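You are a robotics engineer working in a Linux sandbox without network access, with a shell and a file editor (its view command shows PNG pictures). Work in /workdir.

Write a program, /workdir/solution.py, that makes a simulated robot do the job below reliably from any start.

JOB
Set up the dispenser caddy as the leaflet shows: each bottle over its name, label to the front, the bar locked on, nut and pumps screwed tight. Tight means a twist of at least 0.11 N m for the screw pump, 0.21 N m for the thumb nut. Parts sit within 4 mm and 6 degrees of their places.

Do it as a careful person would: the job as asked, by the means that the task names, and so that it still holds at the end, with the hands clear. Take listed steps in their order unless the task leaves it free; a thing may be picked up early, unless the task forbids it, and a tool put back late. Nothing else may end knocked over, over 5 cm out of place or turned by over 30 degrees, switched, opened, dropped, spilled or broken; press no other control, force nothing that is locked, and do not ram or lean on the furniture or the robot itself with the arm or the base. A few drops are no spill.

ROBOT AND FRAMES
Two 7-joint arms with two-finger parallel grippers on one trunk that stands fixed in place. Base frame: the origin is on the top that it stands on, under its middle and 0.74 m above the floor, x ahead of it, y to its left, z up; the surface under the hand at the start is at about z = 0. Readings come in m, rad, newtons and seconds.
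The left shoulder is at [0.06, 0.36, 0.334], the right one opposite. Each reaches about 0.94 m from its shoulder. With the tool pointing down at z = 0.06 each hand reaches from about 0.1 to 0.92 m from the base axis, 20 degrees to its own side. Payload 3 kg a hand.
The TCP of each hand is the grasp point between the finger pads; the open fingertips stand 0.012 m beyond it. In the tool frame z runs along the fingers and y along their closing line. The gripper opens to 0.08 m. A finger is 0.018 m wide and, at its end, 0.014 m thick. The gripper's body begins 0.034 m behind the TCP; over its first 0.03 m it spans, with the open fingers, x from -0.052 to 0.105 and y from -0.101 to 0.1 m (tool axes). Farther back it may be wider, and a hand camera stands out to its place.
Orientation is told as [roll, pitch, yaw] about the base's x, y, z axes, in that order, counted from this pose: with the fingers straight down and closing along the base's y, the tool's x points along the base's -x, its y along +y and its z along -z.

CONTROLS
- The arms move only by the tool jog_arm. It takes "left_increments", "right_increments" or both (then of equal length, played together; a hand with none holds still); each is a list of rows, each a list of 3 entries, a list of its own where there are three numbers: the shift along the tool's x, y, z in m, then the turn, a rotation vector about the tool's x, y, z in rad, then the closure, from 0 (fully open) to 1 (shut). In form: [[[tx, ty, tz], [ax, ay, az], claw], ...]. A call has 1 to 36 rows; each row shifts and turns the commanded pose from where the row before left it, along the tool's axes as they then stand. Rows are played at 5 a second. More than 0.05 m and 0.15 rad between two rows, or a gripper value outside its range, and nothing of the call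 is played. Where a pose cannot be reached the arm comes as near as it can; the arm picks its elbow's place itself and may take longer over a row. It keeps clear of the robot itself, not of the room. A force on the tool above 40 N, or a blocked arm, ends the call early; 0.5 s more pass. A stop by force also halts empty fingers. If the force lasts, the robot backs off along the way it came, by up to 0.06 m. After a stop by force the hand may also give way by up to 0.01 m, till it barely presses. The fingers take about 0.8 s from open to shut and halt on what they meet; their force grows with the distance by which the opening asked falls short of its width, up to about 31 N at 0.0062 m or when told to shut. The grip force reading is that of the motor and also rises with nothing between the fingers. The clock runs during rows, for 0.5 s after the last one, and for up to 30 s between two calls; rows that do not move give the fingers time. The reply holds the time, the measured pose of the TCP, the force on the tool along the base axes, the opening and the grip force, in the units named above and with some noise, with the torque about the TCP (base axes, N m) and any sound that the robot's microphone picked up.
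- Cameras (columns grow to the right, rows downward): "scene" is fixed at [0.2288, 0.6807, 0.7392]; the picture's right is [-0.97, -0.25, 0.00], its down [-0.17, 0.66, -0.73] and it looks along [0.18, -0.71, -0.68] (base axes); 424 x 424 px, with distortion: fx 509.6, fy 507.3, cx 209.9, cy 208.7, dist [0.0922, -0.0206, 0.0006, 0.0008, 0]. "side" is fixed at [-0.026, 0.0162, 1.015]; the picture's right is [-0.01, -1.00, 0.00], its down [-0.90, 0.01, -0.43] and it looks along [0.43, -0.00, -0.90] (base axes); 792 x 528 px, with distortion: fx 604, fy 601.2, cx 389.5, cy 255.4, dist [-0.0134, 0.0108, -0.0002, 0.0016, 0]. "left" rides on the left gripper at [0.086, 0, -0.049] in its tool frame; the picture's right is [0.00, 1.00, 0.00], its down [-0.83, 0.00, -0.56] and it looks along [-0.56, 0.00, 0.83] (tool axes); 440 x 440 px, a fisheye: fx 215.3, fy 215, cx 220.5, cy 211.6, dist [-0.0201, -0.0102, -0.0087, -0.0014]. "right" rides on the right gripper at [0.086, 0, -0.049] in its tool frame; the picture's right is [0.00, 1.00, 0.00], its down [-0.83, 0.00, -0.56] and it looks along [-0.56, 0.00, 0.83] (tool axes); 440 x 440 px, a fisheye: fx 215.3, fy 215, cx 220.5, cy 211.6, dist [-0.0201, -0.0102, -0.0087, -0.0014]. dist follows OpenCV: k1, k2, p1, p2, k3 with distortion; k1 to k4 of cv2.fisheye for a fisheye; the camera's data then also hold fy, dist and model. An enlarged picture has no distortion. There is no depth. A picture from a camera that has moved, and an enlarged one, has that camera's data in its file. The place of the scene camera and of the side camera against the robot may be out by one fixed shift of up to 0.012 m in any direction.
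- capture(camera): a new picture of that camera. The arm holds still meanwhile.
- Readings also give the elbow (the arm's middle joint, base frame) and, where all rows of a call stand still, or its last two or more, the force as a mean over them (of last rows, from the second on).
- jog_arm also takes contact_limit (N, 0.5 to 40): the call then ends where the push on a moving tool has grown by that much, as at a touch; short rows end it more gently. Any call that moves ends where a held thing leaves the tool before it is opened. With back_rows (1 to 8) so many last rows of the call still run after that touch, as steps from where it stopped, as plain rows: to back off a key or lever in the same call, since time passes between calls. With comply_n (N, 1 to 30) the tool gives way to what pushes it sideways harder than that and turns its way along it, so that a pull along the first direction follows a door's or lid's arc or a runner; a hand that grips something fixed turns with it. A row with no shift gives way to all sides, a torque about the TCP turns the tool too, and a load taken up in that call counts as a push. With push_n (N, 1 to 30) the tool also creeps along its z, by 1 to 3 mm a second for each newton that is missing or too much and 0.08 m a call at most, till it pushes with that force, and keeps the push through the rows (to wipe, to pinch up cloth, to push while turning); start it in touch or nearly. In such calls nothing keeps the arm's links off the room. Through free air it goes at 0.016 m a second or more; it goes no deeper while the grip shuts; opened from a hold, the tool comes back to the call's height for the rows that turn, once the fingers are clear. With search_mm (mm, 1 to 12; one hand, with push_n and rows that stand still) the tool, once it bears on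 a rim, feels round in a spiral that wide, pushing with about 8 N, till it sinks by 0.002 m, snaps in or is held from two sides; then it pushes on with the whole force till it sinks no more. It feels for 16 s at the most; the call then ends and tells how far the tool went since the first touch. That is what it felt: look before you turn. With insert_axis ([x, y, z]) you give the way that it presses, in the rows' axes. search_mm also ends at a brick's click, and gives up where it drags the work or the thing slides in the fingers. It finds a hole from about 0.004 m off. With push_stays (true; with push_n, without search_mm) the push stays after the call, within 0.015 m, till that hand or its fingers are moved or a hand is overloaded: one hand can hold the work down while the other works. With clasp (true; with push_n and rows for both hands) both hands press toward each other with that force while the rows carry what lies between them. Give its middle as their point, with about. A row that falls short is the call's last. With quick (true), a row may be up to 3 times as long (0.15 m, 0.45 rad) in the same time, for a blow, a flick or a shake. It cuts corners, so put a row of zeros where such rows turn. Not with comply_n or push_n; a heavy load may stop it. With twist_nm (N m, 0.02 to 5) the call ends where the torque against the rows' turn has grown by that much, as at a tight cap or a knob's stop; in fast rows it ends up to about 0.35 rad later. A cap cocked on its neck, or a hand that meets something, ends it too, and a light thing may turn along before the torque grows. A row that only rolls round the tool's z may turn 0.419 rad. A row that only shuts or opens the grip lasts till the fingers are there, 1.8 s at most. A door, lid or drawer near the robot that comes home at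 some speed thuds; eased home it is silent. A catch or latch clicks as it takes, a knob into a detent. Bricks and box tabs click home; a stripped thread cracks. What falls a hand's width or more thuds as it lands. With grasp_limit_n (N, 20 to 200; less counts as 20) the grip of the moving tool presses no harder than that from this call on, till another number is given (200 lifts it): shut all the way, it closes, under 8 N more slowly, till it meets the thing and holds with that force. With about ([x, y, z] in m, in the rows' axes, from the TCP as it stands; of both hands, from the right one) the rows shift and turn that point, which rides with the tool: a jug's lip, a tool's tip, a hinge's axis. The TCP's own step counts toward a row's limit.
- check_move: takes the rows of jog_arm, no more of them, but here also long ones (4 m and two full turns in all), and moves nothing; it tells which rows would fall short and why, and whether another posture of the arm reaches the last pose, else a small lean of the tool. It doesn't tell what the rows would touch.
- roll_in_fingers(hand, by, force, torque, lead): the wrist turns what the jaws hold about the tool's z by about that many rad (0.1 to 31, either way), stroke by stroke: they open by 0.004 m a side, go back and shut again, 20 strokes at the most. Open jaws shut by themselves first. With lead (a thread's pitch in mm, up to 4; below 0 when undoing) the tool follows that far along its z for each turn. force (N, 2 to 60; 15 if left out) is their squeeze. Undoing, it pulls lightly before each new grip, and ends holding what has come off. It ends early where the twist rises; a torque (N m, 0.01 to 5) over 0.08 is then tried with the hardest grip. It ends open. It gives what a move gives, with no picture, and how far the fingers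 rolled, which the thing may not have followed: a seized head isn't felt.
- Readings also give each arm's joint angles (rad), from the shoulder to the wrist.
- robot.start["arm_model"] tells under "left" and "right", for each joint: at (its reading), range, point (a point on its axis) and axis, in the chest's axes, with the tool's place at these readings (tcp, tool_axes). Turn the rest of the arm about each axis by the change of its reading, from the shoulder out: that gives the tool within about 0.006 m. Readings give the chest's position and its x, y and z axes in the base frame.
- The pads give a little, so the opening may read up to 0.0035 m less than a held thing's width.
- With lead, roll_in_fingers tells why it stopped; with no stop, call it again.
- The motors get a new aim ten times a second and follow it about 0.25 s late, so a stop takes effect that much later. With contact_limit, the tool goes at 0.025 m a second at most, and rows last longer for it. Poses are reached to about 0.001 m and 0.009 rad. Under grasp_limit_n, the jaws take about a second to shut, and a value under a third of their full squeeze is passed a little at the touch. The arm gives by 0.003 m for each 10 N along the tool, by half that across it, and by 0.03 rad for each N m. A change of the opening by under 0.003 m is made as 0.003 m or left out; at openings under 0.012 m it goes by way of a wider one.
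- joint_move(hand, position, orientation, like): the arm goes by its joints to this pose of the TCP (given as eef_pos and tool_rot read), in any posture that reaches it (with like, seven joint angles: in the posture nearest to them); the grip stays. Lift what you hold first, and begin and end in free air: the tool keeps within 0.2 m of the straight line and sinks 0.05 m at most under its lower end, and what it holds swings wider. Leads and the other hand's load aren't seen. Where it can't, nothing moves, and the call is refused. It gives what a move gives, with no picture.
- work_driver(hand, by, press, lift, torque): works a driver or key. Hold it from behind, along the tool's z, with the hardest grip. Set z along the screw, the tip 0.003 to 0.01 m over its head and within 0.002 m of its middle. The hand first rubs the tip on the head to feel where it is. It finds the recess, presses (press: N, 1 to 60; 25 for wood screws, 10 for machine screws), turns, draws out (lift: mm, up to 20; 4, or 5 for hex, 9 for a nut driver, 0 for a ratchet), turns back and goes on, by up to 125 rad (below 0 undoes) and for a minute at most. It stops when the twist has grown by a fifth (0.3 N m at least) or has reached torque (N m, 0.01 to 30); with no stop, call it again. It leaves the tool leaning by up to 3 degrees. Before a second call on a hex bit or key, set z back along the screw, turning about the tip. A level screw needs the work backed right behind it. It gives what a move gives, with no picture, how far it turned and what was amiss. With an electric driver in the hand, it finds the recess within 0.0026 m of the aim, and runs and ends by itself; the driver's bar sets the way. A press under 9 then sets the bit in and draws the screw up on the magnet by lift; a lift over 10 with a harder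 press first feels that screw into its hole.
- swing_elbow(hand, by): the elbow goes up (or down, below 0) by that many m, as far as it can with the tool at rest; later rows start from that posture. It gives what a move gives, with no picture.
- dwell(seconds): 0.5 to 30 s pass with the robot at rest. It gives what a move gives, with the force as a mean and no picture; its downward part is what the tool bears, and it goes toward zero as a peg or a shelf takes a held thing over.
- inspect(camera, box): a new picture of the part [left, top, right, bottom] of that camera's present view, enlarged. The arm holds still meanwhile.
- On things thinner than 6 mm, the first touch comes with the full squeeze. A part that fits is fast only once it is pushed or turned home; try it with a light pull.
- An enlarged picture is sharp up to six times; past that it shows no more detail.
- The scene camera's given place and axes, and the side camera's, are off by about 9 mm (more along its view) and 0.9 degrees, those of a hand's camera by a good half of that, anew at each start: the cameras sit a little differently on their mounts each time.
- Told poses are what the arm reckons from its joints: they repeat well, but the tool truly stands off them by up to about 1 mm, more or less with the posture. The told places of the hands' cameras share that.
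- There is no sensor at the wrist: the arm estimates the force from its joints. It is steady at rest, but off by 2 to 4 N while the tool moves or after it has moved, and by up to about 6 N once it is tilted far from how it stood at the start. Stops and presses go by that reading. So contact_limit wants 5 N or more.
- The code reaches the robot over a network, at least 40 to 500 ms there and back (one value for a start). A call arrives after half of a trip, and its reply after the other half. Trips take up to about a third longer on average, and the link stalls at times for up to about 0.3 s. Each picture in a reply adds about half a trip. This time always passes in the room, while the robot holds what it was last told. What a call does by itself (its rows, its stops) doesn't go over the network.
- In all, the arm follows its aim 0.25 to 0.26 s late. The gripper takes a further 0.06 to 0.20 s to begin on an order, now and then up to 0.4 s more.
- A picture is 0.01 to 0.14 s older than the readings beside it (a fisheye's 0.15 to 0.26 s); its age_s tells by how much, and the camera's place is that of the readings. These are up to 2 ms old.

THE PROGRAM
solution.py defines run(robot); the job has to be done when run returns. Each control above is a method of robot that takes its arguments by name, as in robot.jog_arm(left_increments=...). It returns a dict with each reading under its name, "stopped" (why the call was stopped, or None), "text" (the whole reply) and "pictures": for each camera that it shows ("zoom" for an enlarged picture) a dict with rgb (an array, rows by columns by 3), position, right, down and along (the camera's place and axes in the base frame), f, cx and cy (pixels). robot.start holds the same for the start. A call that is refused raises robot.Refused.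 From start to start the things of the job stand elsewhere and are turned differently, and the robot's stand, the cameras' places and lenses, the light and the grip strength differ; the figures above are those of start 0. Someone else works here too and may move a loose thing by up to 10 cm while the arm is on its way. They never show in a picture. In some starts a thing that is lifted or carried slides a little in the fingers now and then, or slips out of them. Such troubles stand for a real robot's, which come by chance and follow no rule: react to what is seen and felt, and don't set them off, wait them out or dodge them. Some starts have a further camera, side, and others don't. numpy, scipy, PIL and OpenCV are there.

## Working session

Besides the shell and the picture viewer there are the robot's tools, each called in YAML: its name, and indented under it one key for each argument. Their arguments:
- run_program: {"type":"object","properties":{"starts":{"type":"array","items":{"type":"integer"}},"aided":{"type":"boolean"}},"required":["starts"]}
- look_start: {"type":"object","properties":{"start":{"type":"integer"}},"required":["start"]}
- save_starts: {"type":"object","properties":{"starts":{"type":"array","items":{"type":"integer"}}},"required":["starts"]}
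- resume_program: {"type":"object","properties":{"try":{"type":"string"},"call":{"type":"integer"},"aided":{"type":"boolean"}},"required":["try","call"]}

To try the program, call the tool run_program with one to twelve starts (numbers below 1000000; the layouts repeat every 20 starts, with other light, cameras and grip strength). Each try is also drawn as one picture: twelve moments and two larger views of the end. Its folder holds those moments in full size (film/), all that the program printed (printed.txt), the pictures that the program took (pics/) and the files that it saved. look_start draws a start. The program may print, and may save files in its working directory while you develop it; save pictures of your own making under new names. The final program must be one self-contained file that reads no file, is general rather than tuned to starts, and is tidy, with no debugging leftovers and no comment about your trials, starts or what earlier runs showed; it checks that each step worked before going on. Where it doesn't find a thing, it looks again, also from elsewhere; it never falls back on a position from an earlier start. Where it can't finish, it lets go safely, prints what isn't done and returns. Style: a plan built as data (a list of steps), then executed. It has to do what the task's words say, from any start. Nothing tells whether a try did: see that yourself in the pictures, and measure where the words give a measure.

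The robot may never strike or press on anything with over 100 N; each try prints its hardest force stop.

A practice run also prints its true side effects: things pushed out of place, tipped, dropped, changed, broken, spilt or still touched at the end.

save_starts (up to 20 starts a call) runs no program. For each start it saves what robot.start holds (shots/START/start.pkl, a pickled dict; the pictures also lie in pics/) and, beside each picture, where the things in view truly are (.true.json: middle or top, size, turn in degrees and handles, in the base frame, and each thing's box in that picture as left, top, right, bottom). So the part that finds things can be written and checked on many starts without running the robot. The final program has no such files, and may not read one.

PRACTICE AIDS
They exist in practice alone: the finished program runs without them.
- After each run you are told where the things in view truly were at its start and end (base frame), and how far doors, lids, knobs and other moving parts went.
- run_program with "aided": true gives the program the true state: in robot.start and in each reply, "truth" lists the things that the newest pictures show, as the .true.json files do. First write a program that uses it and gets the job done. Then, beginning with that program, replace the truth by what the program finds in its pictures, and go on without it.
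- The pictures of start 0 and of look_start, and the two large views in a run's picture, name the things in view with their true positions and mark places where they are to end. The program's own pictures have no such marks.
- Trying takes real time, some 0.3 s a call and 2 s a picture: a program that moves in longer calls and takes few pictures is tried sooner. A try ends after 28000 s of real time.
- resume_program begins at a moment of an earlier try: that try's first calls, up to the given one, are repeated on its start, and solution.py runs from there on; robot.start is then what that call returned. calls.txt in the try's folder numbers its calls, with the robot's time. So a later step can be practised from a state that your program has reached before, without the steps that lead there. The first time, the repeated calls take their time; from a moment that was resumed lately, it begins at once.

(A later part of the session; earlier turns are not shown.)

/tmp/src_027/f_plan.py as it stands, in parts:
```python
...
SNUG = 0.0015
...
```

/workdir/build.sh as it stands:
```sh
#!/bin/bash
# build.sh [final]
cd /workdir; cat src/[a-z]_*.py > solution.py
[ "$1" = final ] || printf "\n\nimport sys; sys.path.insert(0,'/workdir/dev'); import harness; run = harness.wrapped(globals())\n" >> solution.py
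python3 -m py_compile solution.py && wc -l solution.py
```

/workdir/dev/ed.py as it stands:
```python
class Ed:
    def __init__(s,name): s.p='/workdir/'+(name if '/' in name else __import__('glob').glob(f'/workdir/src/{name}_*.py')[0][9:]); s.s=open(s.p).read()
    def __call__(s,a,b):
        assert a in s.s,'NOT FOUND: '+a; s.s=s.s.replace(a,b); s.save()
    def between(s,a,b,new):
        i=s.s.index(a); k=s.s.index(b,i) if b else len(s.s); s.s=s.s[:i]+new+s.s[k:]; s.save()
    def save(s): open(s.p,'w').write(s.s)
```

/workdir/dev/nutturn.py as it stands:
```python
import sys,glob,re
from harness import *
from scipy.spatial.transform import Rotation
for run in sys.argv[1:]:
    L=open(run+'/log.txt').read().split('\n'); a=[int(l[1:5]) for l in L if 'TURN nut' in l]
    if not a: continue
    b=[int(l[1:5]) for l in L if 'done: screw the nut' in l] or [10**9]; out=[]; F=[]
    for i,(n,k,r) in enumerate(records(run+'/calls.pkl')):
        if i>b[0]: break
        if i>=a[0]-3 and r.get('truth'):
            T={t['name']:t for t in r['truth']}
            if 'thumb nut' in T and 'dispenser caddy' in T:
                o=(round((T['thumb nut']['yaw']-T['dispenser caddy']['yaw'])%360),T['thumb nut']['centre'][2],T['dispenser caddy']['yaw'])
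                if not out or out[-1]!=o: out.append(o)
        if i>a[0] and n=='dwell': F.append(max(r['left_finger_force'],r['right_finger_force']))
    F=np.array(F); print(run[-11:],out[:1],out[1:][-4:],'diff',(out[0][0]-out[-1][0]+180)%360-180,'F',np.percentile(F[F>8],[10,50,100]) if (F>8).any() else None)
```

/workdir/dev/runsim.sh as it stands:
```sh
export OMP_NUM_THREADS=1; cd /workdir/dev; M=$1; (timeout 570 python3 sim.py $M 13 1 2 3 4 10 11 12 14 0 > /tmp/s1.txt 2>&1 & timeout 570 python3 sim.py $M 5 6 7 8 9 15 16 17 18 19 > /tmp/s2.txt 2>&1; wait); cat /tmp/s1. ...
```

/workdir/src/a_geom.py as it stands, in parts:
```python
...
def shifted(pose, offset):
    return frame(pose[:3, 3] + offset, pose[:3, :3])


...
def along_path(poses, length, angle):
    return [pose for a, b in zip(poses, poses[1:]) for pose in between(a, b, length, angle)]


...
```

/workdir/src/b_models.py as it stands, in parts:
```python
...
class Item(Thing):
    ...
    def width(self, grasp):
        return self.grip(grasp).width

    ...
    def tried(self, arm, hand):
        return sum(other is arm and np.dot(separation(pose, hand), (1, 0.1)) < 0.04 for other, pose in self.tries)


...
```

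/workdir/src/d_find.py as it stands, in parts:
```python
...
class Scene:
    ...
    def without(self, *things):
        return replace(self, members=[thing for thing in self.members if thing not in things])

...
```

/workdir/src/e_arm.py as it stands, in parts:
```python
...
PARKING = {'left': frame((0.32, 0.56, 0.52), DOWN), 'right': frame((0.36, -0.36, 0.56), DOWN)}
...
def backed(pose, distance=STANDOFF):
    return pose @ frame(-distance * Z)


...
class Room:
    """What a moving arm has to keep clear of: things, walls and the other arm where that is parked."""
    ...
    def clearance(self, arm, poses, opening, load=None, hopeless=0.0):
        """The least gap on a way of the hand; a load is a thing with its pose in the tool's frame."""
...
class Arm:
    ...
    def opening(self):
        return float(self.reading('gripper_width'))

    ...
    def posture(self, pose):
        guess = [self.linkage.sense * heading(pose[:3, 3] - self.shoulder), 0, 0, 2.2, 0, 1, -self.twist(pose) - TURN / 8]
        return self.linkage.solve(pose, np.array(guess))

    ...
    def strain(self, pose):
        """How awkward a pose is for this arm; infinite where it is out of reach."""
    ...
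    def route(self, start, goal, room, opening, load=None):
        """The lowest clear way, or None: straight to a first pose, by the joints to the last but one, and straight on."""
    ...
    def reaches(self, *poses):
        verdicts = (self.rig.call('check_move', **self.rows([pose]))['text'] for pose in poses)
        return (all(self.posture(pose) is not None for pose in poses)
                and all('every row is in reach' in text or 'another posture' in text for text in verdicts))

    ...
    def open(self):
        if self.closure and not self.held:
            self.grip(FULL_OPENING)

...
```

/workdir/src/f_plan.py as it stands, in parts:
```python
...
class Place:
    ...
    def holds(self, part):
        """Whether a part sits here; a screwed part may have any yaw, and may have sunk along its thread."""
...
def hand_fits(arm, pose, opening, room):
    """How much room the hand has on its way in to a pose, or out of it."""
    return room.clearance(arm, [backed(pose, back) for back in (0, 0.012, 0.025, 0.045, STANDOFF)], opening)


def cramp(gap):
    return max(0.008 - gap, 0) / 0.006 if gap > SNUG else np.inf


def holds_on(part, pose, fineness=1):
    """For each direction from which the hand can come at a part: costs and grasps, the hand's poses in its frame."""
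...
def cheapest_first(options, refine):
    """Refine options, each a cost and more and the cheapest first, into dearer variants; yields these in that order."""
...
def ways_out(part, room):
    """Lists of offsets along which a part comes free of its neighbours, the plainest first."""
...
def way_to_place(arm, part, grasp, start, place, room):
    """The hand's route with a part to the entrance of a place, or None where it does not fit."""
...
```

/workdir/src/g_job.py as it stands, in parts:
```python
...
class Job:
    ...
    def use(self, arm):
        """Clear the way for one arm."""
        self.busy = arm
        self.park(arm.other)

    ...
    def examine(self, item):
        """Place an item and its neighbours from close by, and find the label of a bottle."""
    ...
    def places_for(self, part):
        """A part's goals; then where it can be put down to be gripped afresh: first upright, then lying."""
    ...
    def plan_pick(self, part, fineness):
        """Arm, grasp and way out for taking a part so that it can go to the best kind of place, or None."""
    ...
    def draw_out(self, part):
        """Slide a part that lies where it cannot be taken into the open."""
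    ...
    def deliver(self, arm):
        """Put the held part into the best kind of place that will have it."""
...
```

```bash
cd /workdir/dev && cat > /tmp/e1.py <<'EOF'
from ed import Ed
f=Ed('f')
f('''def free_spots(room):''','''class Picks:
    """The ways of taking a part out of a scene that holds everything else; each arm comes with a cost."""

    def __init__(self, part, scene, arms, fineness=1):
        self.part, self.rest, self.room = part, Room(scene), Room(replace(scene, members=scene.members + [part]))
        self.holds, self.ways = holds_on(part, part.pose, fineness), list(itertools.islice(ways_out(part, self.rest), 5))
        hands = [part.pose @ group[0][1] for group in self.holds]
        self.starts = sorted(((cost + arm.strain(hand) + 2 * part.tried(arm, hand), arm, i)
                              for arm, cost in arms.items() for i, hand in enumerate(hands)), key=lambda start: start[0])
        self.leaving, self.in_reach = lru_cache(None)(self.leaving), lru_cache(None)(self.in_reach)

    def leaving(self, arm, i, k):
        """How cramped a hold is, and the way out with it, or None."""
        grasp = self.holds[i][k][1]
        hand = self.part.pose @ grasp
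        cost = cramp(hand_fits(arm, hand, self.part.opening(grasp), self.room))
        for way in self.ways if cost < np.inf and arm.posture(hand) is not None else ():
            poses = along_path([shifted(hand, offset) for offset in [0 * Z] + way], 0.012, 1)
            if self.rest.clearance(arm, poses, self.part.width(grasp)) > SNUG:
                return cost, way
        return np.inf, None

    def in_reach(self, arm, i, k):
        grasp = self.holds[i][k][1]
        return arm.route(PARKING[arm.side], backed(self.part.pose @ grasp), self.room, self.part.opening(grasp)) is not None

    def destinations(self, places, cost, arm, i):
        if any(self.leaving(arm, i, k)[1] for k in range(len(self.holds[i]))):
            for place in places:
                yield cost + arm.strain(place.pose @ self.holds[i][0][1]) + place.cost, arm, i, place

    def variants(self, cost, arm, i, place):
        found = []
        for k, (extra, grasp) in enumerate(self.holds[i]):
            tight, way = self.leaving(arm, i, k)
            if way:
                tight += cramp(hand_fits(arm, place.pose @ grasp, self.part.opening(grasp), self.rest))
                found.append((cost + extra + tight, arm, i, k, way, place))
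                if tight == 0:
                    break
        return sorted(found, key=lambda variant: variant[0])[:2]

    def towards(self, places, worthwhile=lambda place: True):
        """Arm, grasp, way out and place for bringing the part to one of some places, the best first."""
        options = cheapest_first(cheapest_first(self.starts, partial(self.destinations, places)), self.variants)
        for _, arm, i, k, way, place in itertools.islice((option for option in options if self.in_reach(*option[1:4])), 40):
            grasp = self.holds[i][k][1]
            if way_to_place(arm, self.part, grasp, shifted(self.part.pose @ grasp, way[-1]), place, self.rest):
                yield arm, grasp, way, place


def free_spots(room):'''.replace(", worthwhile=lambda place: True",""))
g=Ed('g')
g.between("    def plan_pick(","    def draw_out(",'''    def plan_pick(self, part, fineness):
        """Arm, grasp, way out and place for moving a part, best to a goal or to where it can go on from; or None."""
        scene, arms = self.scene.without(part), {arm: 0.2 * (arm is not self.busy) for arm in self.arms}
        picks, better, doubtful = Picks(part, scene, arms, fineness), [], []

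        def promising():
            for places in self.places_for(part):
                dead_ends = []
                for *plan, place in picks.towards(places):
                    if place in dead_ends:
                        continue
                    if not better or any(Picks(replace(part, pose=place.pose), scene, arms).towards(better)):
                        yield *plan, place
                        continue
                    doubtful.append((*plan, place))
                    dead_ends.append(place)
                    if len(dead_ends) > 7:
                        break
                better.extend(places)
            yield from doubtful

        for arm, grasp, way, place in promising():
            self.use(arm)
            if arm.reaches(part.pose @ grasp, shifted(part.pose @ grasp, way[-1]), place.pose @ grasp):
                return arm, grasp, way, place
        return None

''')
g('''    def deliver(self, arm):
        """Put the held part into the best kind of place that will have it."""''','''    def deliver(self, arm, *planned):
        """Put the held part down as planned, or else into the best kind of place that will have it."""''')
g("for level in self.places_for(part)\n","for level in itertools.chain([planned], self.places_for(part))\n")
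g("arm, grasp, way_out = plan\n","arm, grasp, way_out, place = plan\n")
g('''            part.goals[0].turned = 0.0
            self.deliver(arm)''','''            part.goals[0].turned = 0.0
            self.deliver(arm, place)''')
EOF
PYTHONPATH=. python3 /tmp/e1.py;  SG=1 ./runsim.sh | sed 's/[lr]\{5,\}//g' | cut -c1-260
```

```text
13 OK 27s calls 410 wall 0.14 sham:l30>cadd30 cond:r30>cadd30 body:r15>cadd15 bar:r15>cadd15 nut:r15>cadd15 pump:r0>cadd0 pump:r0>cadd0 pump:r0>cadd0
1 OK 51s calls 472 wall 0.10 sham:l45>TABLE45 sham:l15>cadd15 cond:l45>cadd45 body:l0>cadd0 [1.5] bar:l0>cadd0 nut:l0>cadd0 pump:l15>cadd15 pump:l0>cadd0 pump:r30/TUBE>TABLE16 pump:r45>pump45 pump:r0>cadd0
2 OK 87s calls 500 wall 0.09 sham:l45>cadd45 cond:l45(50s)>TABLE45 cond:l30>TABLE60 cond:l0>cadd0 body:r15>cadd15 bar:r0>cadd0 nut:l0>cadd0 pump:r15>cadd15 pump:r0>cadd0 pump:r30>pump60 pump:r0>cadd0
3 OK 38s calls 460 wall 0.12 sham:l30>TABLE30 sham:l15>cadd15 cond:r15>cadd15 body:l15>cadd15 bar:l15>cadd15 nut:l15>cadd15 pump:l15>cadd15 pump:l0>cadd0 pump:r30>pump60 pump:r0>cadd0
4 OK 43s calls 472 wall 0.09 sham:l45>TABLE45 sham:l15>cadd15 cond:r15>cadd15 body:l15>cadd15 bar:r15>cadd15 nut:r15>cadd15 pump:r15>cadd15 pump:r15>cadd15 [2.0] pump:r30/LEN>TABLE30 pump:r45>cadd45
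10 OK 40s calls 500 wall 0.01 sham:l15>cadd15 cond:r30>cadd30 body:l15>cadd15 bar:r0>TABLE0 bar:r0>cadd0 nut:l30>cadd30 pump:r15>cadd15 pump:r0>cadd0 pump:r45>pump45 pump:r0>cadd0
11 OK 33s calls 467 wall 0.10 sham:l30>cadd30 cond:l45>TABLE45 cond:l0>cadd0 body:l30>cadd30 [1.5] bar:r0>cadd0 nut:l15>cadd15 pump:r15>cadd15 pump:r15>cadd15 pump:r45>pump45 pump:r15>cadd15
12 OK 29s calls 426 wall 0.15 sham:l15>cadd15 [1.7] cond:l30>cadd30 body:l15>cadd15 bar:r0>cadd0 nut:l15>cadd15 pump:r15>cadd15 pump:r0>cadd0 pump:r0>cadd0
14 OK 39s calls 441 wall 0.08 sham:l0>cadd0 cond:l30>cadd30 body:l0>cadd0 bar:l0>cadd0 nut:l15>cadd15 pump:r15>cadd15 pump:r15>cadd15 [1.5] pump:r15/LEN>TABLE15 pump:r45>cadd45
0 OK 59s calls 505 wall 0.11 sham:l0>cadd0 cond:r30>cadd30 body:l0>cadd0 [1.5] bar:l0>cadd0 nut:l15>cadd15 pump:r0>cadd0 pump:r30>pump60 pump:r0>cadd0 pump:l30/slide/TUBE>TABLE30 pump:l45>pump45 pump:r0>cadd0
5 OK 32s calls 421 wall 0.10 sham:l0>cadd0 cond:l30>cadd30 body:l0>cadd0 bar:l15>cadd15 nut:l0>cadd0 pump:l0>cadd0 pump:l0>cadd0 pump:r45>cadd45
6 OK 43s calls 466 wall 0.06 sham:r30>cadd30 cond:l30>cadd30 body:l0>cadd0 bar:l0>cadd0 nut:l15>cadd15 pump:r15>cadd15 pump:r15>cadd15 pump:r15>TABLE20 pump:r45>pump45 pump:r15>cadd15
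7 OK 34s calls 461 wall 0.13 sham:l45>cadd45 cond:r15>cadd15 body:r0>cadd0 bar:l15>cadd15 nut:r45>cadd45 pump:r45>cadd45 pump:r45>cadd45 [2.6] pump:r30/TUBE>TABLE30 pump:r45>cadd45
8 OK 30s calls 439 wall 0.07 sham:l15>cadd15 cond:l15>cadd15 body:l0>cadd0 bar:l0>cadd0 nut:r30>cadd30 pump:r0>cadd0 pump:r0>cadd0 pump:r45>pump45 pump:r0>cadd0
9 OK 24s calls 419 wall 0.12 sham:l30>cadd30 cond:r15>cadd15 body:r15>cadd15 bar:r15>cadd15 nut:l15>cadd15 pump:r15>cadd15 pump:r15>cadd15 pump:r15>cadd15
15 OK 27s calls 432 wall 0.06 sham:l30>cadd30 cond:r15>cadd15 body:r0>cadd0 bar:r0>cadd0 [1.9] nut:r15>cadd15 pump:r15>cadd15 pump:r0>cadd0 pump:r45>cadd45
16 OK 55s calls 479 wall 0.11 sham:l45>cadd45 cond:l30>cadd30 body:l0>cadd0 [1.5] bar:l0>TABLE0 bar:l0>cadd0 nut:l15>cadd15 pump:r15>cadd15 pump:r15>cadd15 [2.0] pump:r30(20s)/LEN>TABLE44 pump:r45>pump45 pump:r0>cadd0
17 OK 30s calls 447 wall 0.05 sham:l45>TABLE45 sham:l0>cadd0 cond:l45>cadd45 body:l15>cadd15 bar:l15>cadd15 nut:l15>cadd15 pump:r15>cadd15 pump:l0>cadd0 pump:r45>cadd45
18 OK 21s calls 423 wall 0.06 sham:l0>cadd0 cond:r15>cadd15 body:l0>cadd0 bar:l0>cadd0 nut:r15>cadd15 pump:r0>cadd0 pump:r0>cadd0 pump:r0>cadd0
19 OK 49s calls 430 wall 0.09 sham:l30>cadd30 cond:r15>cadd15 body:l0>cadd0 bar:l0>cadd0 FINE nut:l15>cadd15 pump:r15>cadd15 pump:r15>cadd15 pump:r45>cadd45
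```

```bash
cd /workdir && grep -n "SET bar\|locate bar\|PICK bar" runs/028_start10/log.txt runs/029_start10/log.txt | cut -c1-170; ls runs/028_start10/ | grep state | tr '\n' ' '; grep "locate nut\|PICK nut\|SET nut" runs/031_start0/log.txt | cut -c1-170;  ls runs/031_start0/ | grep state | tr '\n' ' '
cd dev && cat > /tmp/e1.py <<'EOF'
from ed import Ed
h=Ed('dev/harness.py')
h("P=g['PLAN']; P[0].action=lambda j:None;","P=g['PLAN']; P[0].action=lambda j:os.path.exists('/workdir/dev/extra.py') and exec(open('/workdir/dev/extra.py').read(),dict(g,j=j));")
h("isinstance(S['threads'],list)","isinstance(S.get('threads'),list)")
EOF
PYTHONPATH=. python3 /tmp/e1.py; cd ..; ./build.sh; echo "031_start14 369 1" > dev/resume.txt
```

```text
runs/028_start10/log.txt:11:[  91   164  192]  locate bar v4 s0.9 m0.92 o0.91 sc132 [163.1 163.5  12. ] y-77 t0.0 err[-2.9 -0.5  0. ] dy-0 T0
runs/028_start10/log.txt:57:[ 283   519  527]  locate bar v2 s0.9 m0.93 o0.83 sc102 [166.  163.3  12. ] y-77 t0.0 err[-0.  -0.7  0. ] dy-0 T0
runs/028_start10/log.txt:58:[ 288   528  532] PICK bar right spot[ 6.   0.  13.5] z[ 0.  0. -1.] x[ 1. -0.  0.] out [ 0.  0. 30.]
runs/028_start10/log.txt:62:[ 313   576  572] SET bar True z -0.6 on ('table', array([ 0.48, -0.4 ,  0.  ]), np.float64(1.0))
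runs/028_start10/log.txt:63:[ 329   601  589]  locate bar v2 s0.9 m0.89 o0.89 sc142 [ 478.2 -401.1   -0.6] y-180 t0.1 err[-0.8 -0.1 -0.6] dy0 T0
runs/028_start10/log.txt:64:[ 332   601  592] PICK bar right spot[ 6.   0.  13.5] z[ 0.  0. -1.] x[-1.  0.  0.] out [-0.  0. 30.]
runs/028_start10/log.txt:70:[ 360   658  641] SET bar True z -0.5 on caddy
runs/028_start10/log.txt:71:[ 376   680  658]  locate bar v2 s0.8 m0.91 o0.86 sc125 [360.1 134.5  98. ] y122 t0.0 err[0.1 0.5 0. ] dy-0 T0
state_103.pkl state_1083.pkl state_149.pkl state_161.pkl state_215.pkl state_226.pkl state_273.pkl state_283.pkl state_329.pkl state_376.pkl state_387.pkl state_435.pkl state_514.pkl state_543.pkl state_557.pkl state_598.pkl state_700.pkl state_712.pkl state_756.pkl state_859.pkl state_877.pkl state_924.pkl state_976.pkl [  92   140  267]  locate nut v4 s0.7 m0.79 o0.83 sc13 [ 252.  -115.9    0. ] y7 t0.0 err[-1.   0.1 -0.5] dy101 T0
[ 338   530  570]  locate nut v2 s0.8 m0.85 o0.64 sc13 [ 254.3 -116.1    0. ] y7 t0.0 err[ 1.3 -0.1 -0.5] dy101 T0
[ 341   530  575] PICK nut left spot[ 0.3  0.6 16.9] z[-0.13 -0.22 -0.97] x[ 0.48  0.84 -0.26] out [ 0.  0. 30.]
[ 376   587  612]  locate nut v4 s0.6 m0.72 o0.75 sc11 [187.4 -93.5  21. ] y-11 t180.0 err[-1.6 -0.5 -0.5] dy88 T180
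[ 387   608  625]  locate nut v2 s0.7 m0.80 o0.72 sc12 [189.5 -94.3  21. ] y0 t180.0 err[ 0.5 -1.3 -0.5] dy99 T180
[ 390   608  638] PICK nut right spot[ 3.5 -0.   4. ] z[-0.71  0.    0.71] x[-0.71  0.   -0.71] out [ 0.  0. 40.]
[ 412   660  670] SET nut True z 0.1 on ('table', array([ 0.25, -0.13,  0.02]), np.float64(-0.3))
[ 429   679  686]  locate nut v2 s0.7 m0.77 o0.69 sc10 [ 251.2 -125.4   14.8] y-90 t90.0 err[-0.3 -1.4 -0.2] dy179 T90
[ 434   694  696] PICK nut left spot[ 0.   0.  14.5] z[-1.  0.  0.] x[-0.  0. -1.] out [ 0.  0. 40.]
[ 475   759  744]  locate nut v4 s0.6 m0.69 o0.75 sc7 [544.6 426.2  21. ] y45 t180.0 err[-1.4  0.2 -0.5] dy16 T180
[ 488   784  759]  locate nut v2 s0.8 m0.81 o0.60 sc12 [546.3 426.9  21. ] y-10 t180.0 err[ 0.3  0.9 -0.5] dy-39 T180
[ 491   784  769] PICK nut left spot[-3.5  0.   4. ] z[0.71 0.   0.71] x[ 0.71  0.   -0.71] out [ 0.  0. 40.]
[ 519   836  806] SET nut True z -0.3 on ('table', array([0.48, 0.4 , 0.02]), np.float64(-0.3))
[ 534   857  823]  locate nut v2 s0.7 m0.80 o0.70 sc11 [477.6 408.4  14.8] y-44 t90.0 err[ 1.3  0.9 -0.2] dy-1 T90
[ 539   877  841] PICK nut right spot[-8.2 -0.  19.3] z[ 0.87  0.   -0.5 ] x[0.5  0.   0.87] out [ 0.  0. 40.]
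[ 567   928  896] SET nut True z -0.0 on ('table', array([ 0.34, -0.48,  0.01]), np.float64(0.0))
[ 582   946  910]  locate nut v2 s0.7 m0.78 o0.66 sc11 [ 339.6 -480.3   14.8] y44 t90.0 err[-0.5 -0.2 -0.2] dy-2 T90
[ 585   946  916] PICK nut right spot[-8.2  0.  19.2] z[ 0.87 -0.   -0.5 ] x[ 0.5  -0.    0.87] out [ 0.  0. 40.]
[ 614   995  960] SET nut True z 0.0 on caddy
[ 631  1017  975]  locate nut v2 s0.2 m0.94 o0.60 sc3 [445.9 -41.  110.5] y-83 t0.0 err[-0.1 -1.  -1. ] dy-116 T0
state_104.pkl state_1081.pkl state_1096.pkl state_1145.pkl state_1189.pkl state_1290.pkl state_1302.pkl state_1352.pkl state_1393.pkl state_1443.pkl state_148.pkl state_1547.pkl state_160.pkl state_212.pkl state_224.pkl state_271.pkl state_281.pkl state_327.pkl state_338.pkl state_387.pkl state_429.pkl state_488.pkl state_534.pkl state_582.pkl state_631.pkl state_922.pkl state_934.pkl state_978.pkl 2170 solution.py
```

resume_program:
  try: "031_start14"
  call: 369
  aided: true

```text
start 14: the program ran to its end; ended at 947 s after 296 calls; force stops 0; side effects: none; picture: runs/034_start14/film.png
truly, at the start (base frame, m): dispenser caddy middle [0.385, 0.04, 0.059], turned -87.0 degrees; shampoo bottle middle [0.404, 0.334, 0.056], turned 159.0 degrees; conditioner bottle middle [0.312, 0.241, 0.056], turned -94.0 degrees; body wash bottle middle [0.461, 0.234, 0.056], turned 137.0 degrees; locking bar middle [0.246, 0.017, 0.015], turned -105.0 degrees; screw pump middle [0.389, -0.214, 0.076], turned -86.0 degrees; screw pump middle [0.403, -0.277, 0.076], turned -78.0 degrees; screw pump middle [0.443, -0.376, 0.013], turned 108.0 degrees; thumb nut middle [0.261, -0.146, 0.011], turned -90.0 degrees; leaflet middle [0.627, 0.096, 0.133], turned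 -85.0 degrees; pump stand middle [0.412, -0.276, 0.047], turned -78.0 degrees
truly, at the end (base frame, m): dispenser caddy middle [0.385, 0.04, 0.059], turned -87.0 degrees; shampoo bottle middle [0.38, 0.136, 0.064], turned -87.0 degrees; conditioner bottle middle [0.383, 0.066, 0.064], turned -87.0 degrees; body wash bottle middle [0.387, -0.003, 0.064], turned -87.0 degrees; locking bar middle [0.246, 0.017, 0.015], turned -105.0 degrees; screw pump middle [0.389, -0.214, 0.076], turned -86.0 degrees; screw pump middle [0.403, -0.277, 0.076], turned -78.0 degrees; screw pump middle [0.443, -0.376, 0.013], turned 108.0 degrees; thumb nut middle [0.261, -0.146, 0.011], turned -90.0 degrees
```

```bash
cd /workdir && grep -v "refit\|label\|confirm" runs/034_start14/log.txt | cut -c1-190; tail -3 runs/034_start14/printed.txt
```

```text
[   0   516    0] ## done: find the things on the table
[  15   534   13]  locate shampoo bottle v2 s0.9 m0.91 o0.64 sc93 [308.1 383.6  23. ] y-22 t90.0 err[-0.2  1.8 -0. ] dy-161 T90
[  18   534   23] PICK shampoo bottle left spot[ 1.8  0.  18.2] z[-0.71  0.    0.71] x[0.71 0.   0.71] out [ 0.  0. 40.]
[  44   572   54]    > jog_arm l [0.4622, 0.5013, 0.0251] [0.6, -0.3, 0.9] stopped in row 28 (left hand): CONTACT
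[  44   578   54] SET shampoo bottle True z -0.4 on ('table', array([0.46, 0.48, 0.02]), np.float64(0.0))
[  60   598   67]  locate shampoo bottle v2 s0.9 m0.93 o0.62 sc108 [461.5 483.8  22.6] y-156 t89.9 err[-0.5  0.8 -0.3] dy-137 T90
[  63   598   71] PICK shampoo bottle left spot[ 0.  0. 85.] z[-0.71  0.   -0.71] x[ 0.71 -0.   -0.71] out [ 0.  0. 40.]
[  84   630  104]    > jog_arm l [0.4621, 0.4848, 0.085] [0.2, 2.1, 0.3] stopped in row 27 (left hand): CONTACT
[  84   636  104] SET shampoo bottle True z 0.4 on ('table', array([0.46, 0.48, 0.  ]), np.float64(1.0))
[ 100   656  117]  locate shampoo bottle v2 s0.9 m0.90 o0.65 sc107 [461.7 485.5   0.4] y136 t0.4 err[-0.6  0.7  0.4] dy1 T0
[ 103   656  118] PICK shampoo bottle left spot[ 0.  0. 85.] z[ 0.  0. -1.] x[-0. -1.  0.] out [-0.  0. 30.]
[ 129   697  164]    > jog_arm l [0.3796, 0.1357, 0.0978] [-0.8, 0.3, 0.1] stopped in row 29 (left hand): CONTACT
[ 129   703  164] SET shampoo bottle True z 0.3 on caddy
[ 144   725  179]  locate shampoo bottle v2 s0.9 m0.92 o0.64 sc87 [378.9 136.6   8. ] y-86 t0.0 err[-1.1  0.6  0. ] dy1 T0
[ 155   740  190]  locate conditioner bottle v2 s0.8 m0.88 o0.64 sc85 [344.8 232.9  23. ] y-112 t90.0 err[-0.5 -0.5 -0. ] dy-0 T90
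[ 160   750  199] PICK conditioner bottle right spot[ -0.  -21.7  32.5] z[0.   0.87 0.5 ] x[-0.   -0.5   0.87] out [ 0.  0. 40.]
[ 186   786  232] SET conditioner bottle True z -0.7 on ('table', array([0.36, 0.36, 0.02]), np.float64(0.0))
[ 205   814  248]  locate conditioner bottle v2 s0.8 m0.87 o0.61 sc97 [360.3 360.   22.3] y-45 t89.7 err[-1.3 -0.2 -0.5] dy0 T90
[ 208   814  253] PICK conditioner bottle left spot[ 0.  0. 85.] z[ 0.    0.71 -0.71] x[-0.   -0.71 -0.71] out [ 0.  0. 40.]
[ 232   846  287]    > jog_arm l [0.4908, 0.4934, 0.0851] [-0.2, 1.0, 0.3] stopped in row 28 (left hand): CONTACT
[ 232   853  287] SET conditioner bottle True z 0.2 on ('table', array([0.49, 0.49, 0.  ]), np.float64(1.0))
[ 250   878  303]  locate conditioner bottle v2 s0.8 m0.86 o0.66 sc98 [490.8 494.2   0.2] y-128 t0.3 err[-0.5  0.3  0.2] dy7 T0
[ 253   878  305] PICK conditioner bottle left spot[ 0.  0. 85.] z[ 0.  0. -1.] x[-1.  0.  0.] out [-0.  0. 30.]
[ 277   912  345]    > jog_arm l [0.3829, 0.0651, 0.093] [-1.8, 0.8, 1.3] stopped in row 29 (left hand): CONTACT
[ 277   918  345] SET conditioner bottle True z -0.2 on caddy
[ 292   937  357]  locate conditioner bottle v2 s0.8 m0.87 o0.72 sc102 [382.   66.1   8. ] y-84 t0.0 err[-1.   0.1  0. ] dy3 T0
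[ 296   947  361] END
```

```bash
cd /workdir && cat > dev/extra.py <<'EOF'
G=j.draw_out.__func__.__globals__
part=j.bar if j.bar not in j.fitted else j.nut
for sh in ((-.0,.0,0),(-.09,0,0),(0,-.04,0)) if part is j.bar else ((.0,-.08,0),(.05,.0,0)):
    if not any(sh): continue
    G['ways_along']=lambda *a:[np.array(sh)]
    j.draw_out(part); out('expected',err(part)); j.examine(part)
G['PLAN'][1:]=[]
EOF
echo "028_start10 329 1" > dev/resume.txt
```

```text
(no output)
```

resume_program:
  try: "028_start10"
  call: 329
  aided: true

```text
start 10: the program ran to its end; ended at 700 s after 45 calls; force stops 0; side effects: none; picture: runs/035_start10/film.png
truly, at the start (base frame, m): dispenser caddy middle [0.362, 0.131, 0.059], turned 121.0 degrees; shampoo bottle middle [0.247, 0.591, 0.056], turned 124.0 degrees; conditioner bottle middle [0.246, 0.361, 0.056], turned -87.0 degrees; body wash bottle middle [0.408, 0.308, 0.056], turned -174.0 degrees; locking bar middle [0.166, 0.164, 0.015], turned -77.0 degrees; screw pump middle [0.317, -0.083, 0.076], turned -77.0 degrees; screw pump middle [0.34, -0.144, 0.076], turned -69.0 degrees; screw pump middle [0.388, -0.264, 0.011], turned 66.0 degrees; thumb nut middle [0.213, -0.015, 0.011], turned -70.0 degrees; leaflet middle [0.587, 0.228, 0.133], turned -87.0 degrees; pump stand middle [0.348, -0.14, 0.047], turned -69.0 degrees
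truly, at the end (base frame, m): dispenser caddy middle [0.362, 0.131, 0.059], turned 121.0 degrees; shampoo bottle middle [0.412, 0.049, 0.064], turned 121.0 degrees; conditioner bottle middle [0.375, 0.109, 0.064], turned 121.0 degrees; body wash bottle middle [0.339, 0.168, 0.064], turned 121.0 degrees; locking bar middle [0.391, -0.43, 0.003], turned -179.0 degrees; screw pump middle [0.317, -0.083, 0.076], turned -77.0 degrees; screw pump middle [0.34, -0.144, 0.076], turned -69.0 degrees; screw pump middle [0.388, -0.264, 0.011], turned 66.0 degrees; thumb nut middle [0.213, -0.015, 0.011], turned -70.0 degrees
```

```bash
cd /workdir && grep -v "refit\|label\|confirm" runs/035_start10/log.txt | cut -c1-210 | head -30; echo "031_start0 429 1" > dev/resume.txt
```

```text
[   7   613    9]    > jog_arm r [0.4725, -0.4011, 0.0182] [0.7, 0.5, 1.5] stopped in row 17 (right hand): CONTACT
[   9   626   24] DRAW right [ 0.47 -0.4   0.02] [ 0.  0. -1.] [-90.   0.   0.]
[   9   626   24] expected [ 388.2 -401.1   -0.6] y-180 t0.1 err[-90.8  -0.1  -0.6] dy0 T0
[  21   646   39]  locate bar v2 s0.9 m0.88 o0.90 sc113 [ 390.  -401.7   -0.6] y-180 t0.1 err[ 0.   0.3 -0.6] dy0 T0
[  28   659   48]    > jog_arm r [0.3786, -0.3999, 0.0201] [0.2, 0.2, 0.5] stopped in row 17 (right hand): CONTACT
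[  30   670   57] DRAW right [ 0.38 -0.4   0.02] [-0.24  0.06 -0.97] [  0. -40.   0.]
[  30   670   57] expected [ 390.  -441.7   -0.6] y-180 t0.1 err[  0.  -39.7  -0.6] dy0 T0
[  42   690   71]  locate bar v2 s0.9 m0.89 o0.91 sc117 [ 391.  -430.    -0.6] y-179 t0.1 err[ 0.  -0.  -0.6] dy0 T0
[  42   690   71] ## done: find the things on the table
[  45   700   75] END
```

```bash
cd /workdir && rm -f dev/extra.py
./build.sh && du -sh runs && df -h /workdir | tail -1
```

```text
2170 solution.py
3.2G	runs
/dev/vda        252G  4.7G   77G   6% /
```

run_program:
  starts: [25,26,31,32,34,35,36,20]
  aided: true

```text
start 25: the program ran to its end; ended at 2260 s after 1334 calls; force stops 0; side effects: none; picture: runs/036_start25/film.png
truly, at the start (base frame, m): dispenser caddy middle [0.406, 0.103, 0.059], turned -115.0 degrees; shampoo bottle middle [0.426, 0.505, 0.056], turned -61.0 degrees; conditioner bottle middle [0.265, 0.299, 0.056], turned -105.0 degrees; body wash bottle middle [0.487, 0.325, 0.056], turned 164.0 degrees; locking bar middle [0.216, 0.111, 0.015], turned -110.0 degrees; screw pump middle [0.452, -0.093, 0.076], turned -109.0 degrees; screw pump middle [0.439, -0.156, 0.076], turned -101.0 degrees; screw pump middle [0.382, -0.359, 0.011], turned 83.0 degrees; thumb nut middle [0.188, -0.054, 0.011], turned -73.0 degrees; pump stand middle [0.448, -0.158, 0.047], turned -101.0 degrees; leaflet middle [0.637, 0.085, 0.133], turned -93.0 degrees
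truly, at the end (base frame, m): dispenser caddy middle [0.309, -0.065, 0.059], turned 52.0 degrees; shampoo bottle middle [0.249, -0.141, 0.064], turned 50.0 degrees; conditioner bottle middle [0.293, -0.086, 0.064], turned 50.0 degrees; body wash bottle middle [0.336, -0.031, 0.064], turned 50.0 degrees; locking bar middle [0.311, -0.063, 0.101], turned 52.0 degrees; screw pump middle [0.3, -0.092, 0.09], turned 51.0 degrees; screw pump middle [0.256, -0.147, 0.09], turned 52.0 degrees; screw pump middle [0.343, -0.037, 0.09], turned 52.0 degrees; thumb nut middle [0.378, 0.022, 0.115], turned -23.0 degrees
541 trouble: the caddy is not where it was

start 26: the program ran to its end; ended at 2419 s after 1563 calls; force stops 0; side effects: none; picture: runs/036_start26/film.png
truly, at the start (base frame, m): dispenser caddy middle [0.377, -0.001, 0.059], turned -70.0 degrees; shampoo bottle middle [0.158, 0.203, 0.056], turned -115.0 degrees; conditioner bottle middle [0.248, 0.243, 0.056], turned -99.0 degrees; body wash bottle middle [0.376, 0.222, 0.056], turned -132.0 degrees; locking bar middle [0.177, 0.031, 0.015], turned -56.0 degrees; screw pump middle [0.359, -0.192, 0.076], turned -118.0 degrees; screw pump middle [0.337, -0.253, 0.076], turned -110.0 degrees; screw pump middle [0.34, -0.451, 0.011], turned 175.0 degrees; thumb nut middle [0.18, -0.124, 0.011], turned -123.0 degrees; leaflet middle [0.595, 0.059, 0.133], turned -93.0 degrees; pump stand middle [0.346, -0.256, 0.047], turned -110.0 degrees
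truly, at the end (base frame, m): dispenser caddy middle [0.329, 0.072, 0.059], turned -71.0 degrees; shampoo bottle middle [0.298, 0.162, 0.064], turned -73.0 degrees; conditioner bottle middle [0.321, 0.096, 0.064], turned -73.0 degrees; body wash bottle middle [0.344, 0.03, 0.064], turned -73.0 degrees; locking bar middle [0.331, 0.068, 0.101], turned -71.0 degrees; screw pump middle [0.289, 0.159, 0.09], turned -72.0 degrees; screw pump middle [0.312, 0.093, 0.09], turned -71.0 degrees; screw pump middle [0.335, 0.027, 0.09], turned -70.0 degrees; thumb nut middle [0.366, -0.034, 0.115], turned -81.0 degrees
53 trouble: the views of the right camera do not agree
105 trouble: the views of the right camera do not agree

start 31: the program ran to its end; ended at 2337 s after 1331 calls; force stops 0; side effects: none; picture: runs/036_start31/film.png
truly, at the start (base frame, m): dispenser caddy middle [0.341, 0.027, 0.059], turned -114.0 degrees; shampoo bottle middle [0.313, 0.393, 0.056], turned -54.0 degrees; conditioner bottle middle [0.123, 0.192, 0.056], turned -107.0 degrees; body wash bottle middle [0.296, 0.247, 0.056], turned -119.0 degrees; locking bar middle [0.212, 0.047, 0.015], turned -94.0 degrees; screw pump middle [0.323, -0.165, 0.076], turned -84.0 degrees; screw pump middle [0.339, -0.228, 0.076], turned -76.0 degrees; screw pump middle [0.38, -0.366, 0.011], turned 53.0 degrees; thumb nut middle [0.169, -0.226, 0.011], turned -57.0 degrees; leaflet middle [0.583, 0.031, 0.133], turned -84.0 degrees; pump stand middle [0.348, -0.226, 0.047], turned -76.0 degrees
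truly, at the end (base frame, m): dispenser caddy middle [0.342, 0.028, 0.059], turned -114.0 degrees; shampoo bottle middle [0.38, 0.115, 0.064], turned -116.0 degrees; conditioner bottle middle [0.352, 0.051, 0.064], turned -116.0 degrees; body wash bottle middle [0.324, -0.013, 0.064], turned -116.0 degrees; locking bar middle [0.341, 0.025, 0.101], turned -114.0 degrees; screw pump middle [0.372, 0.119, 0.09], turned -113.0 degrees; screw pump middle [0.344, 0.055, 0.09], turned -113.0 degrees; screw pump middle [0.315, -0.009, 0.09], turned -111.0 degrees; thumb nut middle [0.296, -0.075, 0.115], turned -64.0 degrees

start 32: the program ran to its end; ended at 2003 s after 1218 calls; force stops 0; side effects: none; picture: runs/036_start32/film.png
truly, at the start (base frame, m): dispenser caddy middle [0.417, 0.049, 0.059], turned 69.0 degrees; shampoo bottle middle [0.387, 0.375, 0.056], turned -67.0 degrees; conditioner bottle middle [0.272, 0.252, 0.056], turned -115.0 degrees; body wash bottle middle [0.352, 0.302, 0.056], turned -96.0 degrees; locking bar middle [0.253, 0.057, 0.015], turned -104.0 degrees; screw pump middle [0.432, -0.201, 0.076], turned -106.0 degrees; screw pump middle [0.423, -0.265, 0.076], turned -98.0 degrees; screw pump middle [0.414, -0.33, 0.076], turned -90.0 degrees; thumb nut middle [0.179, -0.112, 0.011], turned -113.0 degrees; leaflet middle [0.625, -0.007, 0.133], turned -93.0 degrees; pump stand middle [0.432, -0.267, 0.047], turned -98.0 degrees
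truly, at the end (base frame, m): dispenser caddy middle [0.418, 0.05, 0.059], turned 70.0 degrees; shampoo bottle middle [0.385, -0.04, 0.064], turned 68.0 degrees; conditioner bottle middle [0.409, 0.026, 0.064], turned 68.0 degrees; body wash bottle middle [0.433, 0.092, 0.064], turned 68.0 degrees; locking bar middle [0.419, 0.054, 0.101], turned 71.0 degrees; screw pump middle [0.418, 0.023, 0.09], turned 71.0 degrees; screw pump middle [0.394, -0.043, 0.09], turned 70.0 degrees; screw pump middle [0.441, 0.089, 0.09], turned 70.0 degrees; thumb nut middle [0.456, 0.156, 0.115], turned -61.0 degrees

start 34: the program ran to its end; ended at 2348 s after 1382 calls; force stops 0; side effects: none; picture: runs/036_start34/film.png
truly, at the start (base frame, m): dispenser caddy middle [0.385, 0.04, 0.059], turned -87.0 degrees; shampoo bottle middle [0.404, 0.334, 0.056], turned 159.0 degrees; conditioner bottle middle [0.312, 0.241, 0.056], turned -94.0 degrees; body wash bottle middle [0.461, 0.234, 0.056], turned 137.0 degrees; locking bar middle [0.246, 0.017, 0.015], turned -105.0 degrees; screw pump middle [0.389, -0.214, 0.076], turned -86.0 degrees; screw pump middle [0.403, -0.277, 0.076], turned -78.0 degrees; screw pump middle [0.443, -0.376, 0.013], turned 108.0 degrees; thumb nut middle [0.261, -0.146, 0.011], turned -90.0 degrees; leaflet middle [0.627, 0.096, 0.133], turned -85.0 degrees; pump stand middle [0.412, -0.276, 0.047], turned -78.0 degrees
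truly, at the end (base frame, m): dispenser caddy middle [0.386, 0.039, 0.059], turned -86.0 degrees; shampoo bottle middle [0.38, 0.135, 0.064], turned -88.0 degrees; conditioner bottle middle [0.384, 0.065, 0.064], turned -89.0 degrees; body wash bottle middle [0.389, -0.005, 0.064], turned -86.0 degrees; locking bar middle [0.387, 0.036, 0.101], turned -86.0 degrees; screw pump middle [0.375, 0.064, 0.09], turned -78.0 degrees; screw pump middle [0.371, 0.135, 0.09], turned -87.0 degrees; screw pump middle [0.485, -0.464, 0.011], turned 33.0 degrees; thumb nut middle [0.393, -0.072, 0.115], turned -56.0 degrees
1153 trouble: the pump has slipped
1186 trouble: there is no way to take the pump and put it down
1213 trouble: there is no way to take the pump and put it down
1241 trouble: there is no way to take the pump and put it down
1268 trouble: there is no way to take the pump and put it down
1295 trouble: there is no way to take the pump and put it down
1323 trouble: there is no way to take the pump and put it down
1351 trouble: there is no way to take the pump and put it down
1379 trouble: there is no way to take the pump and put it down
1382 NOT DONE: screw a pump tight on the body wash
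1382 NOT DONE: check the finished caddy

start 35: the program ran to its end; ended at 1915 s after 1331 calls; force stops 0; side effects: none; picture: runs/036_start35/film.png
truly, at the start (base frame, m): dispenser caddy middle [0.376, 0.05, 0.059], turned -89.0 degrees; shampoo bottle middle [0.299, 0.354, 0.056], turned -105.0 degrees; conditioner bottle middle [0.291, 0.257, 0.056], turned -93.0 degrees; body wash bottle middle [0.487, 0.192, 0.056], turned 174.0 degrees; locking bar middle [0.21, 0.017, 0.015], turned -85.0 degrees; screw pump middle [0.407, -0.213, 0.076], turned -88.0 degrees; screw pump middle [0.418, -0.278, 0.076], turned -80.0 degrees; screw pump middle [0.43, -0.397, 0.011], turned 43.0 degrees; thumb nut middle [0.298, -0.22, 0.011], turned 152.0 degrees; leaflet middle [0.652, 0.092, 0.133], turned -91.0 degrees; pump stand middle [0.427, -0.276, 0.047], turned -80.0 degrees
truly, at the end (base frame, m): dispenser caddy middle [0.375, 0.052, 0.059], turned -89.0 degrees; shampoo bottle middle [0.374, 0.147, 0.064], turned -89.0 degrees; conditioner bottle middle [0.375, 0.077, 0.064], turned -90.0 degrees; body wash bottle middle [0.375, 0.008, 0.064], turned -89.0 degrees; locking bar middle [0.375, 0.049, 0.101], turned -90.0 degrees; screw pump middle [0.407, -0.213, 0.076], turned -88.0 degrees; screw pump middle [0.418, -0.278, 0.076], turned -80.0 degrees; screw pump middle [0.43, -0.397, 0.011], turned 43.0 degrees; thumb nut middle [0.376, -0.06, 0.122], turned -40.0 degrees
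525 trouble: the nut cannot be put down
652 trouble: the nut cannot be put down
785 trouble: the nut cannot be put down
909 trouble: the nut cannot be put down
1041 trouble: the nut cannot be put down
1175 trouble: the nut cannot be put down
1310 trouble: the nut cannot be put down
1331 NOT DONE: screw the nut tight
1331 NOT DONE: screw a pump tight on the shampoo
1331 NOT DONE: screw a pump tight on the conditioner
1331 NOT DONE: screw a pump tight on the body wash
1331 NOT DONE: check the finished caddy

start 36: the program ran to its end; ended at 2492 s after 1480 calls; force stops 0; side effects: none; picture: runs/036_start36/film.png
truly, at the start (base frame, m): dispenser caddy middle [0.376, 0.046, 0.059], turned 98.0 degrees; shampoo bottle middle [0.266, 0.395, 0.056], turned 161.0 degrees; conditioner bottle middle [0.324, 0.276, 0.056], turned -44.0 degrees; body wash bottle middle [0.446, 0.233, 0.056], turned -85.0 degrees; locking bar middle [0.226, 0.115, 0.015], turned -81.0 degrees; screw pump middle [0.374, -0.222, 0.076], turned -71.0 degrees; screw pump middle [0.404, -0.28, 0.076], turned -63.0 degrees; screw pump middle [0.472, -0.403, 0.011], turned -77.0 degrees; thumb nut middle [0.268, -0.119, 0.011], turned -107.0 degrees; pump stand middle [0.412, -0.275, 0.047], turned -63.0 degrees; leaflet middle [0.597, 0.093, 0.133], turned -86.0 degrees
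truly, at the end (base frame, m): dispenser caddy middle [0.375, 0.047, 0.059], turned 97.0 degrees; shampoo bottle middle [0.387, -0.049, 0.064], turned 95.0 degrees; conditioner bottle middle [0.379, 0.021, 0.064], turned 95.0 degrees; body wash bottle middle [0.37, 0.09, 0.064], turned 95.0 degrees; locking bar middle [0.376, 0.05, 0.101], turned 97.0 degrees; screw pump middle [0.396, -0.048, 0.09], turned 97.0 degrees; screw pump middle [0.387, 0.024, 0.09], turned 110.0 degrees; screw pump middle [0.379, 0.091, 0.09], turned 97.0 degrees; thumb nut middle [0.362, 0.158, 0.115], turned 179.0 degrees

start 20: the program ran to its end; ended at 2508 s after 1418 calls; force stops 0; side effects: none; picture: runs/036_start20/film.png
truly, at the start (base frame, m): dispenser caddy middle [0.432, 0.071, 0.059], turned -83.0 degrees; shampoo bottle middle [0.422, 0.335, 0.056], turned 16.0 degrees; conditioner bottle middle [0.237, 0.285, 0.056], turned -98.0 degrees; body wash bottle middle [0.419, 0.258, 0.056], turned -114.0 degrees; locking bar middle [0.302, 0.086, 0.015], turned -88.0 degrees; screw pump middle [0.405, -0.15, 0.021], turned 19.0 degrees; screw pump middle [0.428, -0.246, 0.076], turned -84.0 degrees; screw pump middle [0.457, -0.35, 0.011], turned 69.0 degrees; thumb nut middle [0.253, -0.116, 0.011], turned -94.0 degrees; pump stand middle [0.437, -0.245, 0.047], turned -84.0 degrees; leaflet middle [0.617, 0.033, 0.133], turned -91.0 degrees; bar rest middle [0.303, 0.08, 0.006], turned -88.0 degrees
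truly, at the end (base frame, m): dispenser caddy middle [0.432, 0.071, 0.059], turned -83.0 degrees; shampoo bottle middle [0.42, 0.166, 0.064], turned -85.0 degrees; conditioner bottle middle [0.428, 0.097, 0.064], turned -85.0 degrees; body wash bottle middle [0.437, 0.027, 0.064], turned -85.0 degrees; locking bar middle [0.432, 0.068, 0.101], turned -83.0 degrees; screw pump middle [0.419, 0.096, 0.09], turned -82.0 degrees; screw pump middle [0.411, 0.165, 0.09], turned -83.0 degrees; screw pump middle [0.428, 0.026, 0.09], turned -82.0 degrees; thumb nut middle [0.445, -0.04, 0.115], turned -62.0 degrees
879 trouble: there is no clear way for the left arm
1199 trouble: the pump stand is not where it was
```

```bash
cd /workdir
cd dev; OMP_NUM_THREADS=1 python3 nutturn.py ../runs/036_start{25,26,31,32,34,36,20} | cut -c1-260; cd ..; awk '{n=substr($0,2,4)+0} n>=335 && n<=720' runs/036_start25/log.txt | grep -v "refit\|label\|confirm" | cut -c1-200 | head -70
```

```text
036_start25 [(306, 0.122, -115.0)] [(306, 0.115, 52.0), (290, 0.115, 52.0), (289, 0.115, 52.0), (284, 0.115, 52.0)] diff 22 F [32.78 33.1  33.5 ]
036_start26 [(5, 0.122, -71.0)] [(3, 0.115, -71.0), (357, 0.115, -71.0), (354, 0.115, -71.0), (350, 0.115, -71.0)] diff 15 F [32.59 33.   33.6 ]
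036_start31 [(73, 0.122, -114.0)] [(80, 0.115, -114.0), (61, 0.115, -114.0), (60, 0.115, -114.0), (50, 0.115, -114.0)] diff 23 F [41.8 42.2 42.5]
036_start32 [(251, 0.122, 69.0)] [(244, 0.115, 70.0), (240, 0.115, 70.0), (238, 0.115, 70.0), (229, 0.115, 70.0)] diff 22 F [33.85 34.   34.5 ]
036_start34 [(46, 0.122, -87.0)] [(34, 0.115, -87.0), (33, 0.115, -87.0), (32, 0.115, -87.0), (30, 0.115, -87.0)] diff 16 F [24.56 25.   25.8 ]
036_start36 [(105, 0.122, 98.0)] [(94, 0.115, 97.0), (93, 0.115, 98.0), (92, 0.115, 98.0), (82, 0.115, 97.0)] diff 23 F [42.66 43.   43.4 ]
036_start20 [(41, 0.122, -83.0)] [(43, 0.115, -83.0), (33, 0.115, -83.0), (31, 0.115, -83.0), (21, 0.115, -83.0)] diff 20 F [35.74 36.   36.9 ]
[ 341   553  642]  locate nut v2 s0.8 m0.84 o0.63 sc13 [190.  -54.5   0. ] y-9 t0.0 err[ 2.  -0.5 -0.5] dy64 T0
[ 344   553  649] PICK nut left spot[ 0.   0.  14.5] z[ 0.  0. -1.] x[-1.  0.  0.] out [ 0.  0. 30.]
[ 371   601  683]    > jog_arm l [0.3594, -0.0008, 0.1269] [3.3, -0.9, 2.0] stopped in row 17 (left hand): CONTACT
[ 371   605  683] SET nut True z 1.2 on caddy
[ 386   625  698]  locate nut v2 s0.6 m0.93 o0.64 sc11 [360.4   0.3 110.6] y-120 t0.0 err[ 0.4 -0.7 -0.9] dy49 T0
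[ 388   625  699] TURN nut left 3.14 0.0
[ 408   662  727] TURN nut left 3.14 3.14
[ 429   699  755] TURN nut left 3.14 6.28
[ 450   736  785] TURN nut left 3.14 9.42
[ 470   773  812] TURN nut left 3.14 12.56
[ 491   812  841] TURN nut left 3.14 15.7
[ 512   853  875] TURN nut left 3.14 18.83
[ 528   891  918]    > jog_arm l [0.3586, 0.0017, 0.1206] [-2.1, -4.6, -5.2] stopped in row 3 (left hand): CONTACT
[ 533   893  925] TURN nut left 3.14 21.97
[ 541   908  947] ## trouble: the caddy is not where it was
[ 559   933  973]  locate caddy v4 s0.3 m0.59 o0.79 sc164 [306.5 -64.    0. ] y52 t0.0 err[-1.5 -0.   1. ] dy0 T0
[ 570   957  988]  locate nut v2 s0.3 m0.92 o0.59 sc5 [376.9  23.8 107.3] y66 t0.0 err[-0.1 -1.2 -0.2] dy-104 T0
[ 580   973  999]  locate nut v2 s0.5 m0.94 o0.58 sc8 [376.7  24.3 106.2] y52 t0.0 err[-0.3 -0.7 -1.3] dy-118 T0
[ 582   973 1000] TURN nut right 3.14 21.97
[ 602  1006 1028] TURN nut right 3.14 25.1
[ 621  1041 1059] TURN nut right 3.14 28.24
[ 640  1080 1108] TURN nut right 3.14 31.38
[ 661  1119 1142] TURN nut right 3.08 34.52
[ 682  1156 1178] TURN nut right 0.35 37.6
[ 695  1174 1200]    > jog_arm r [0.3784, 0.0229, 0.1186] [-2.1, 1.4, 1.4] stopped in row 19 (right hand): the torque grew by the amount asked; the commanded pose is now the measured one
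[ 703  1189 1207] TURN nut right 0.35 37.91
[ 715  1205 1219]    > jog_arm r [0.3785, 0.0228, 0.1182] [0.7, -1.4, 0.4] stopped in row 4 (right hand): the torque grew by the amount asked; the commanded pose is now the measured one
```

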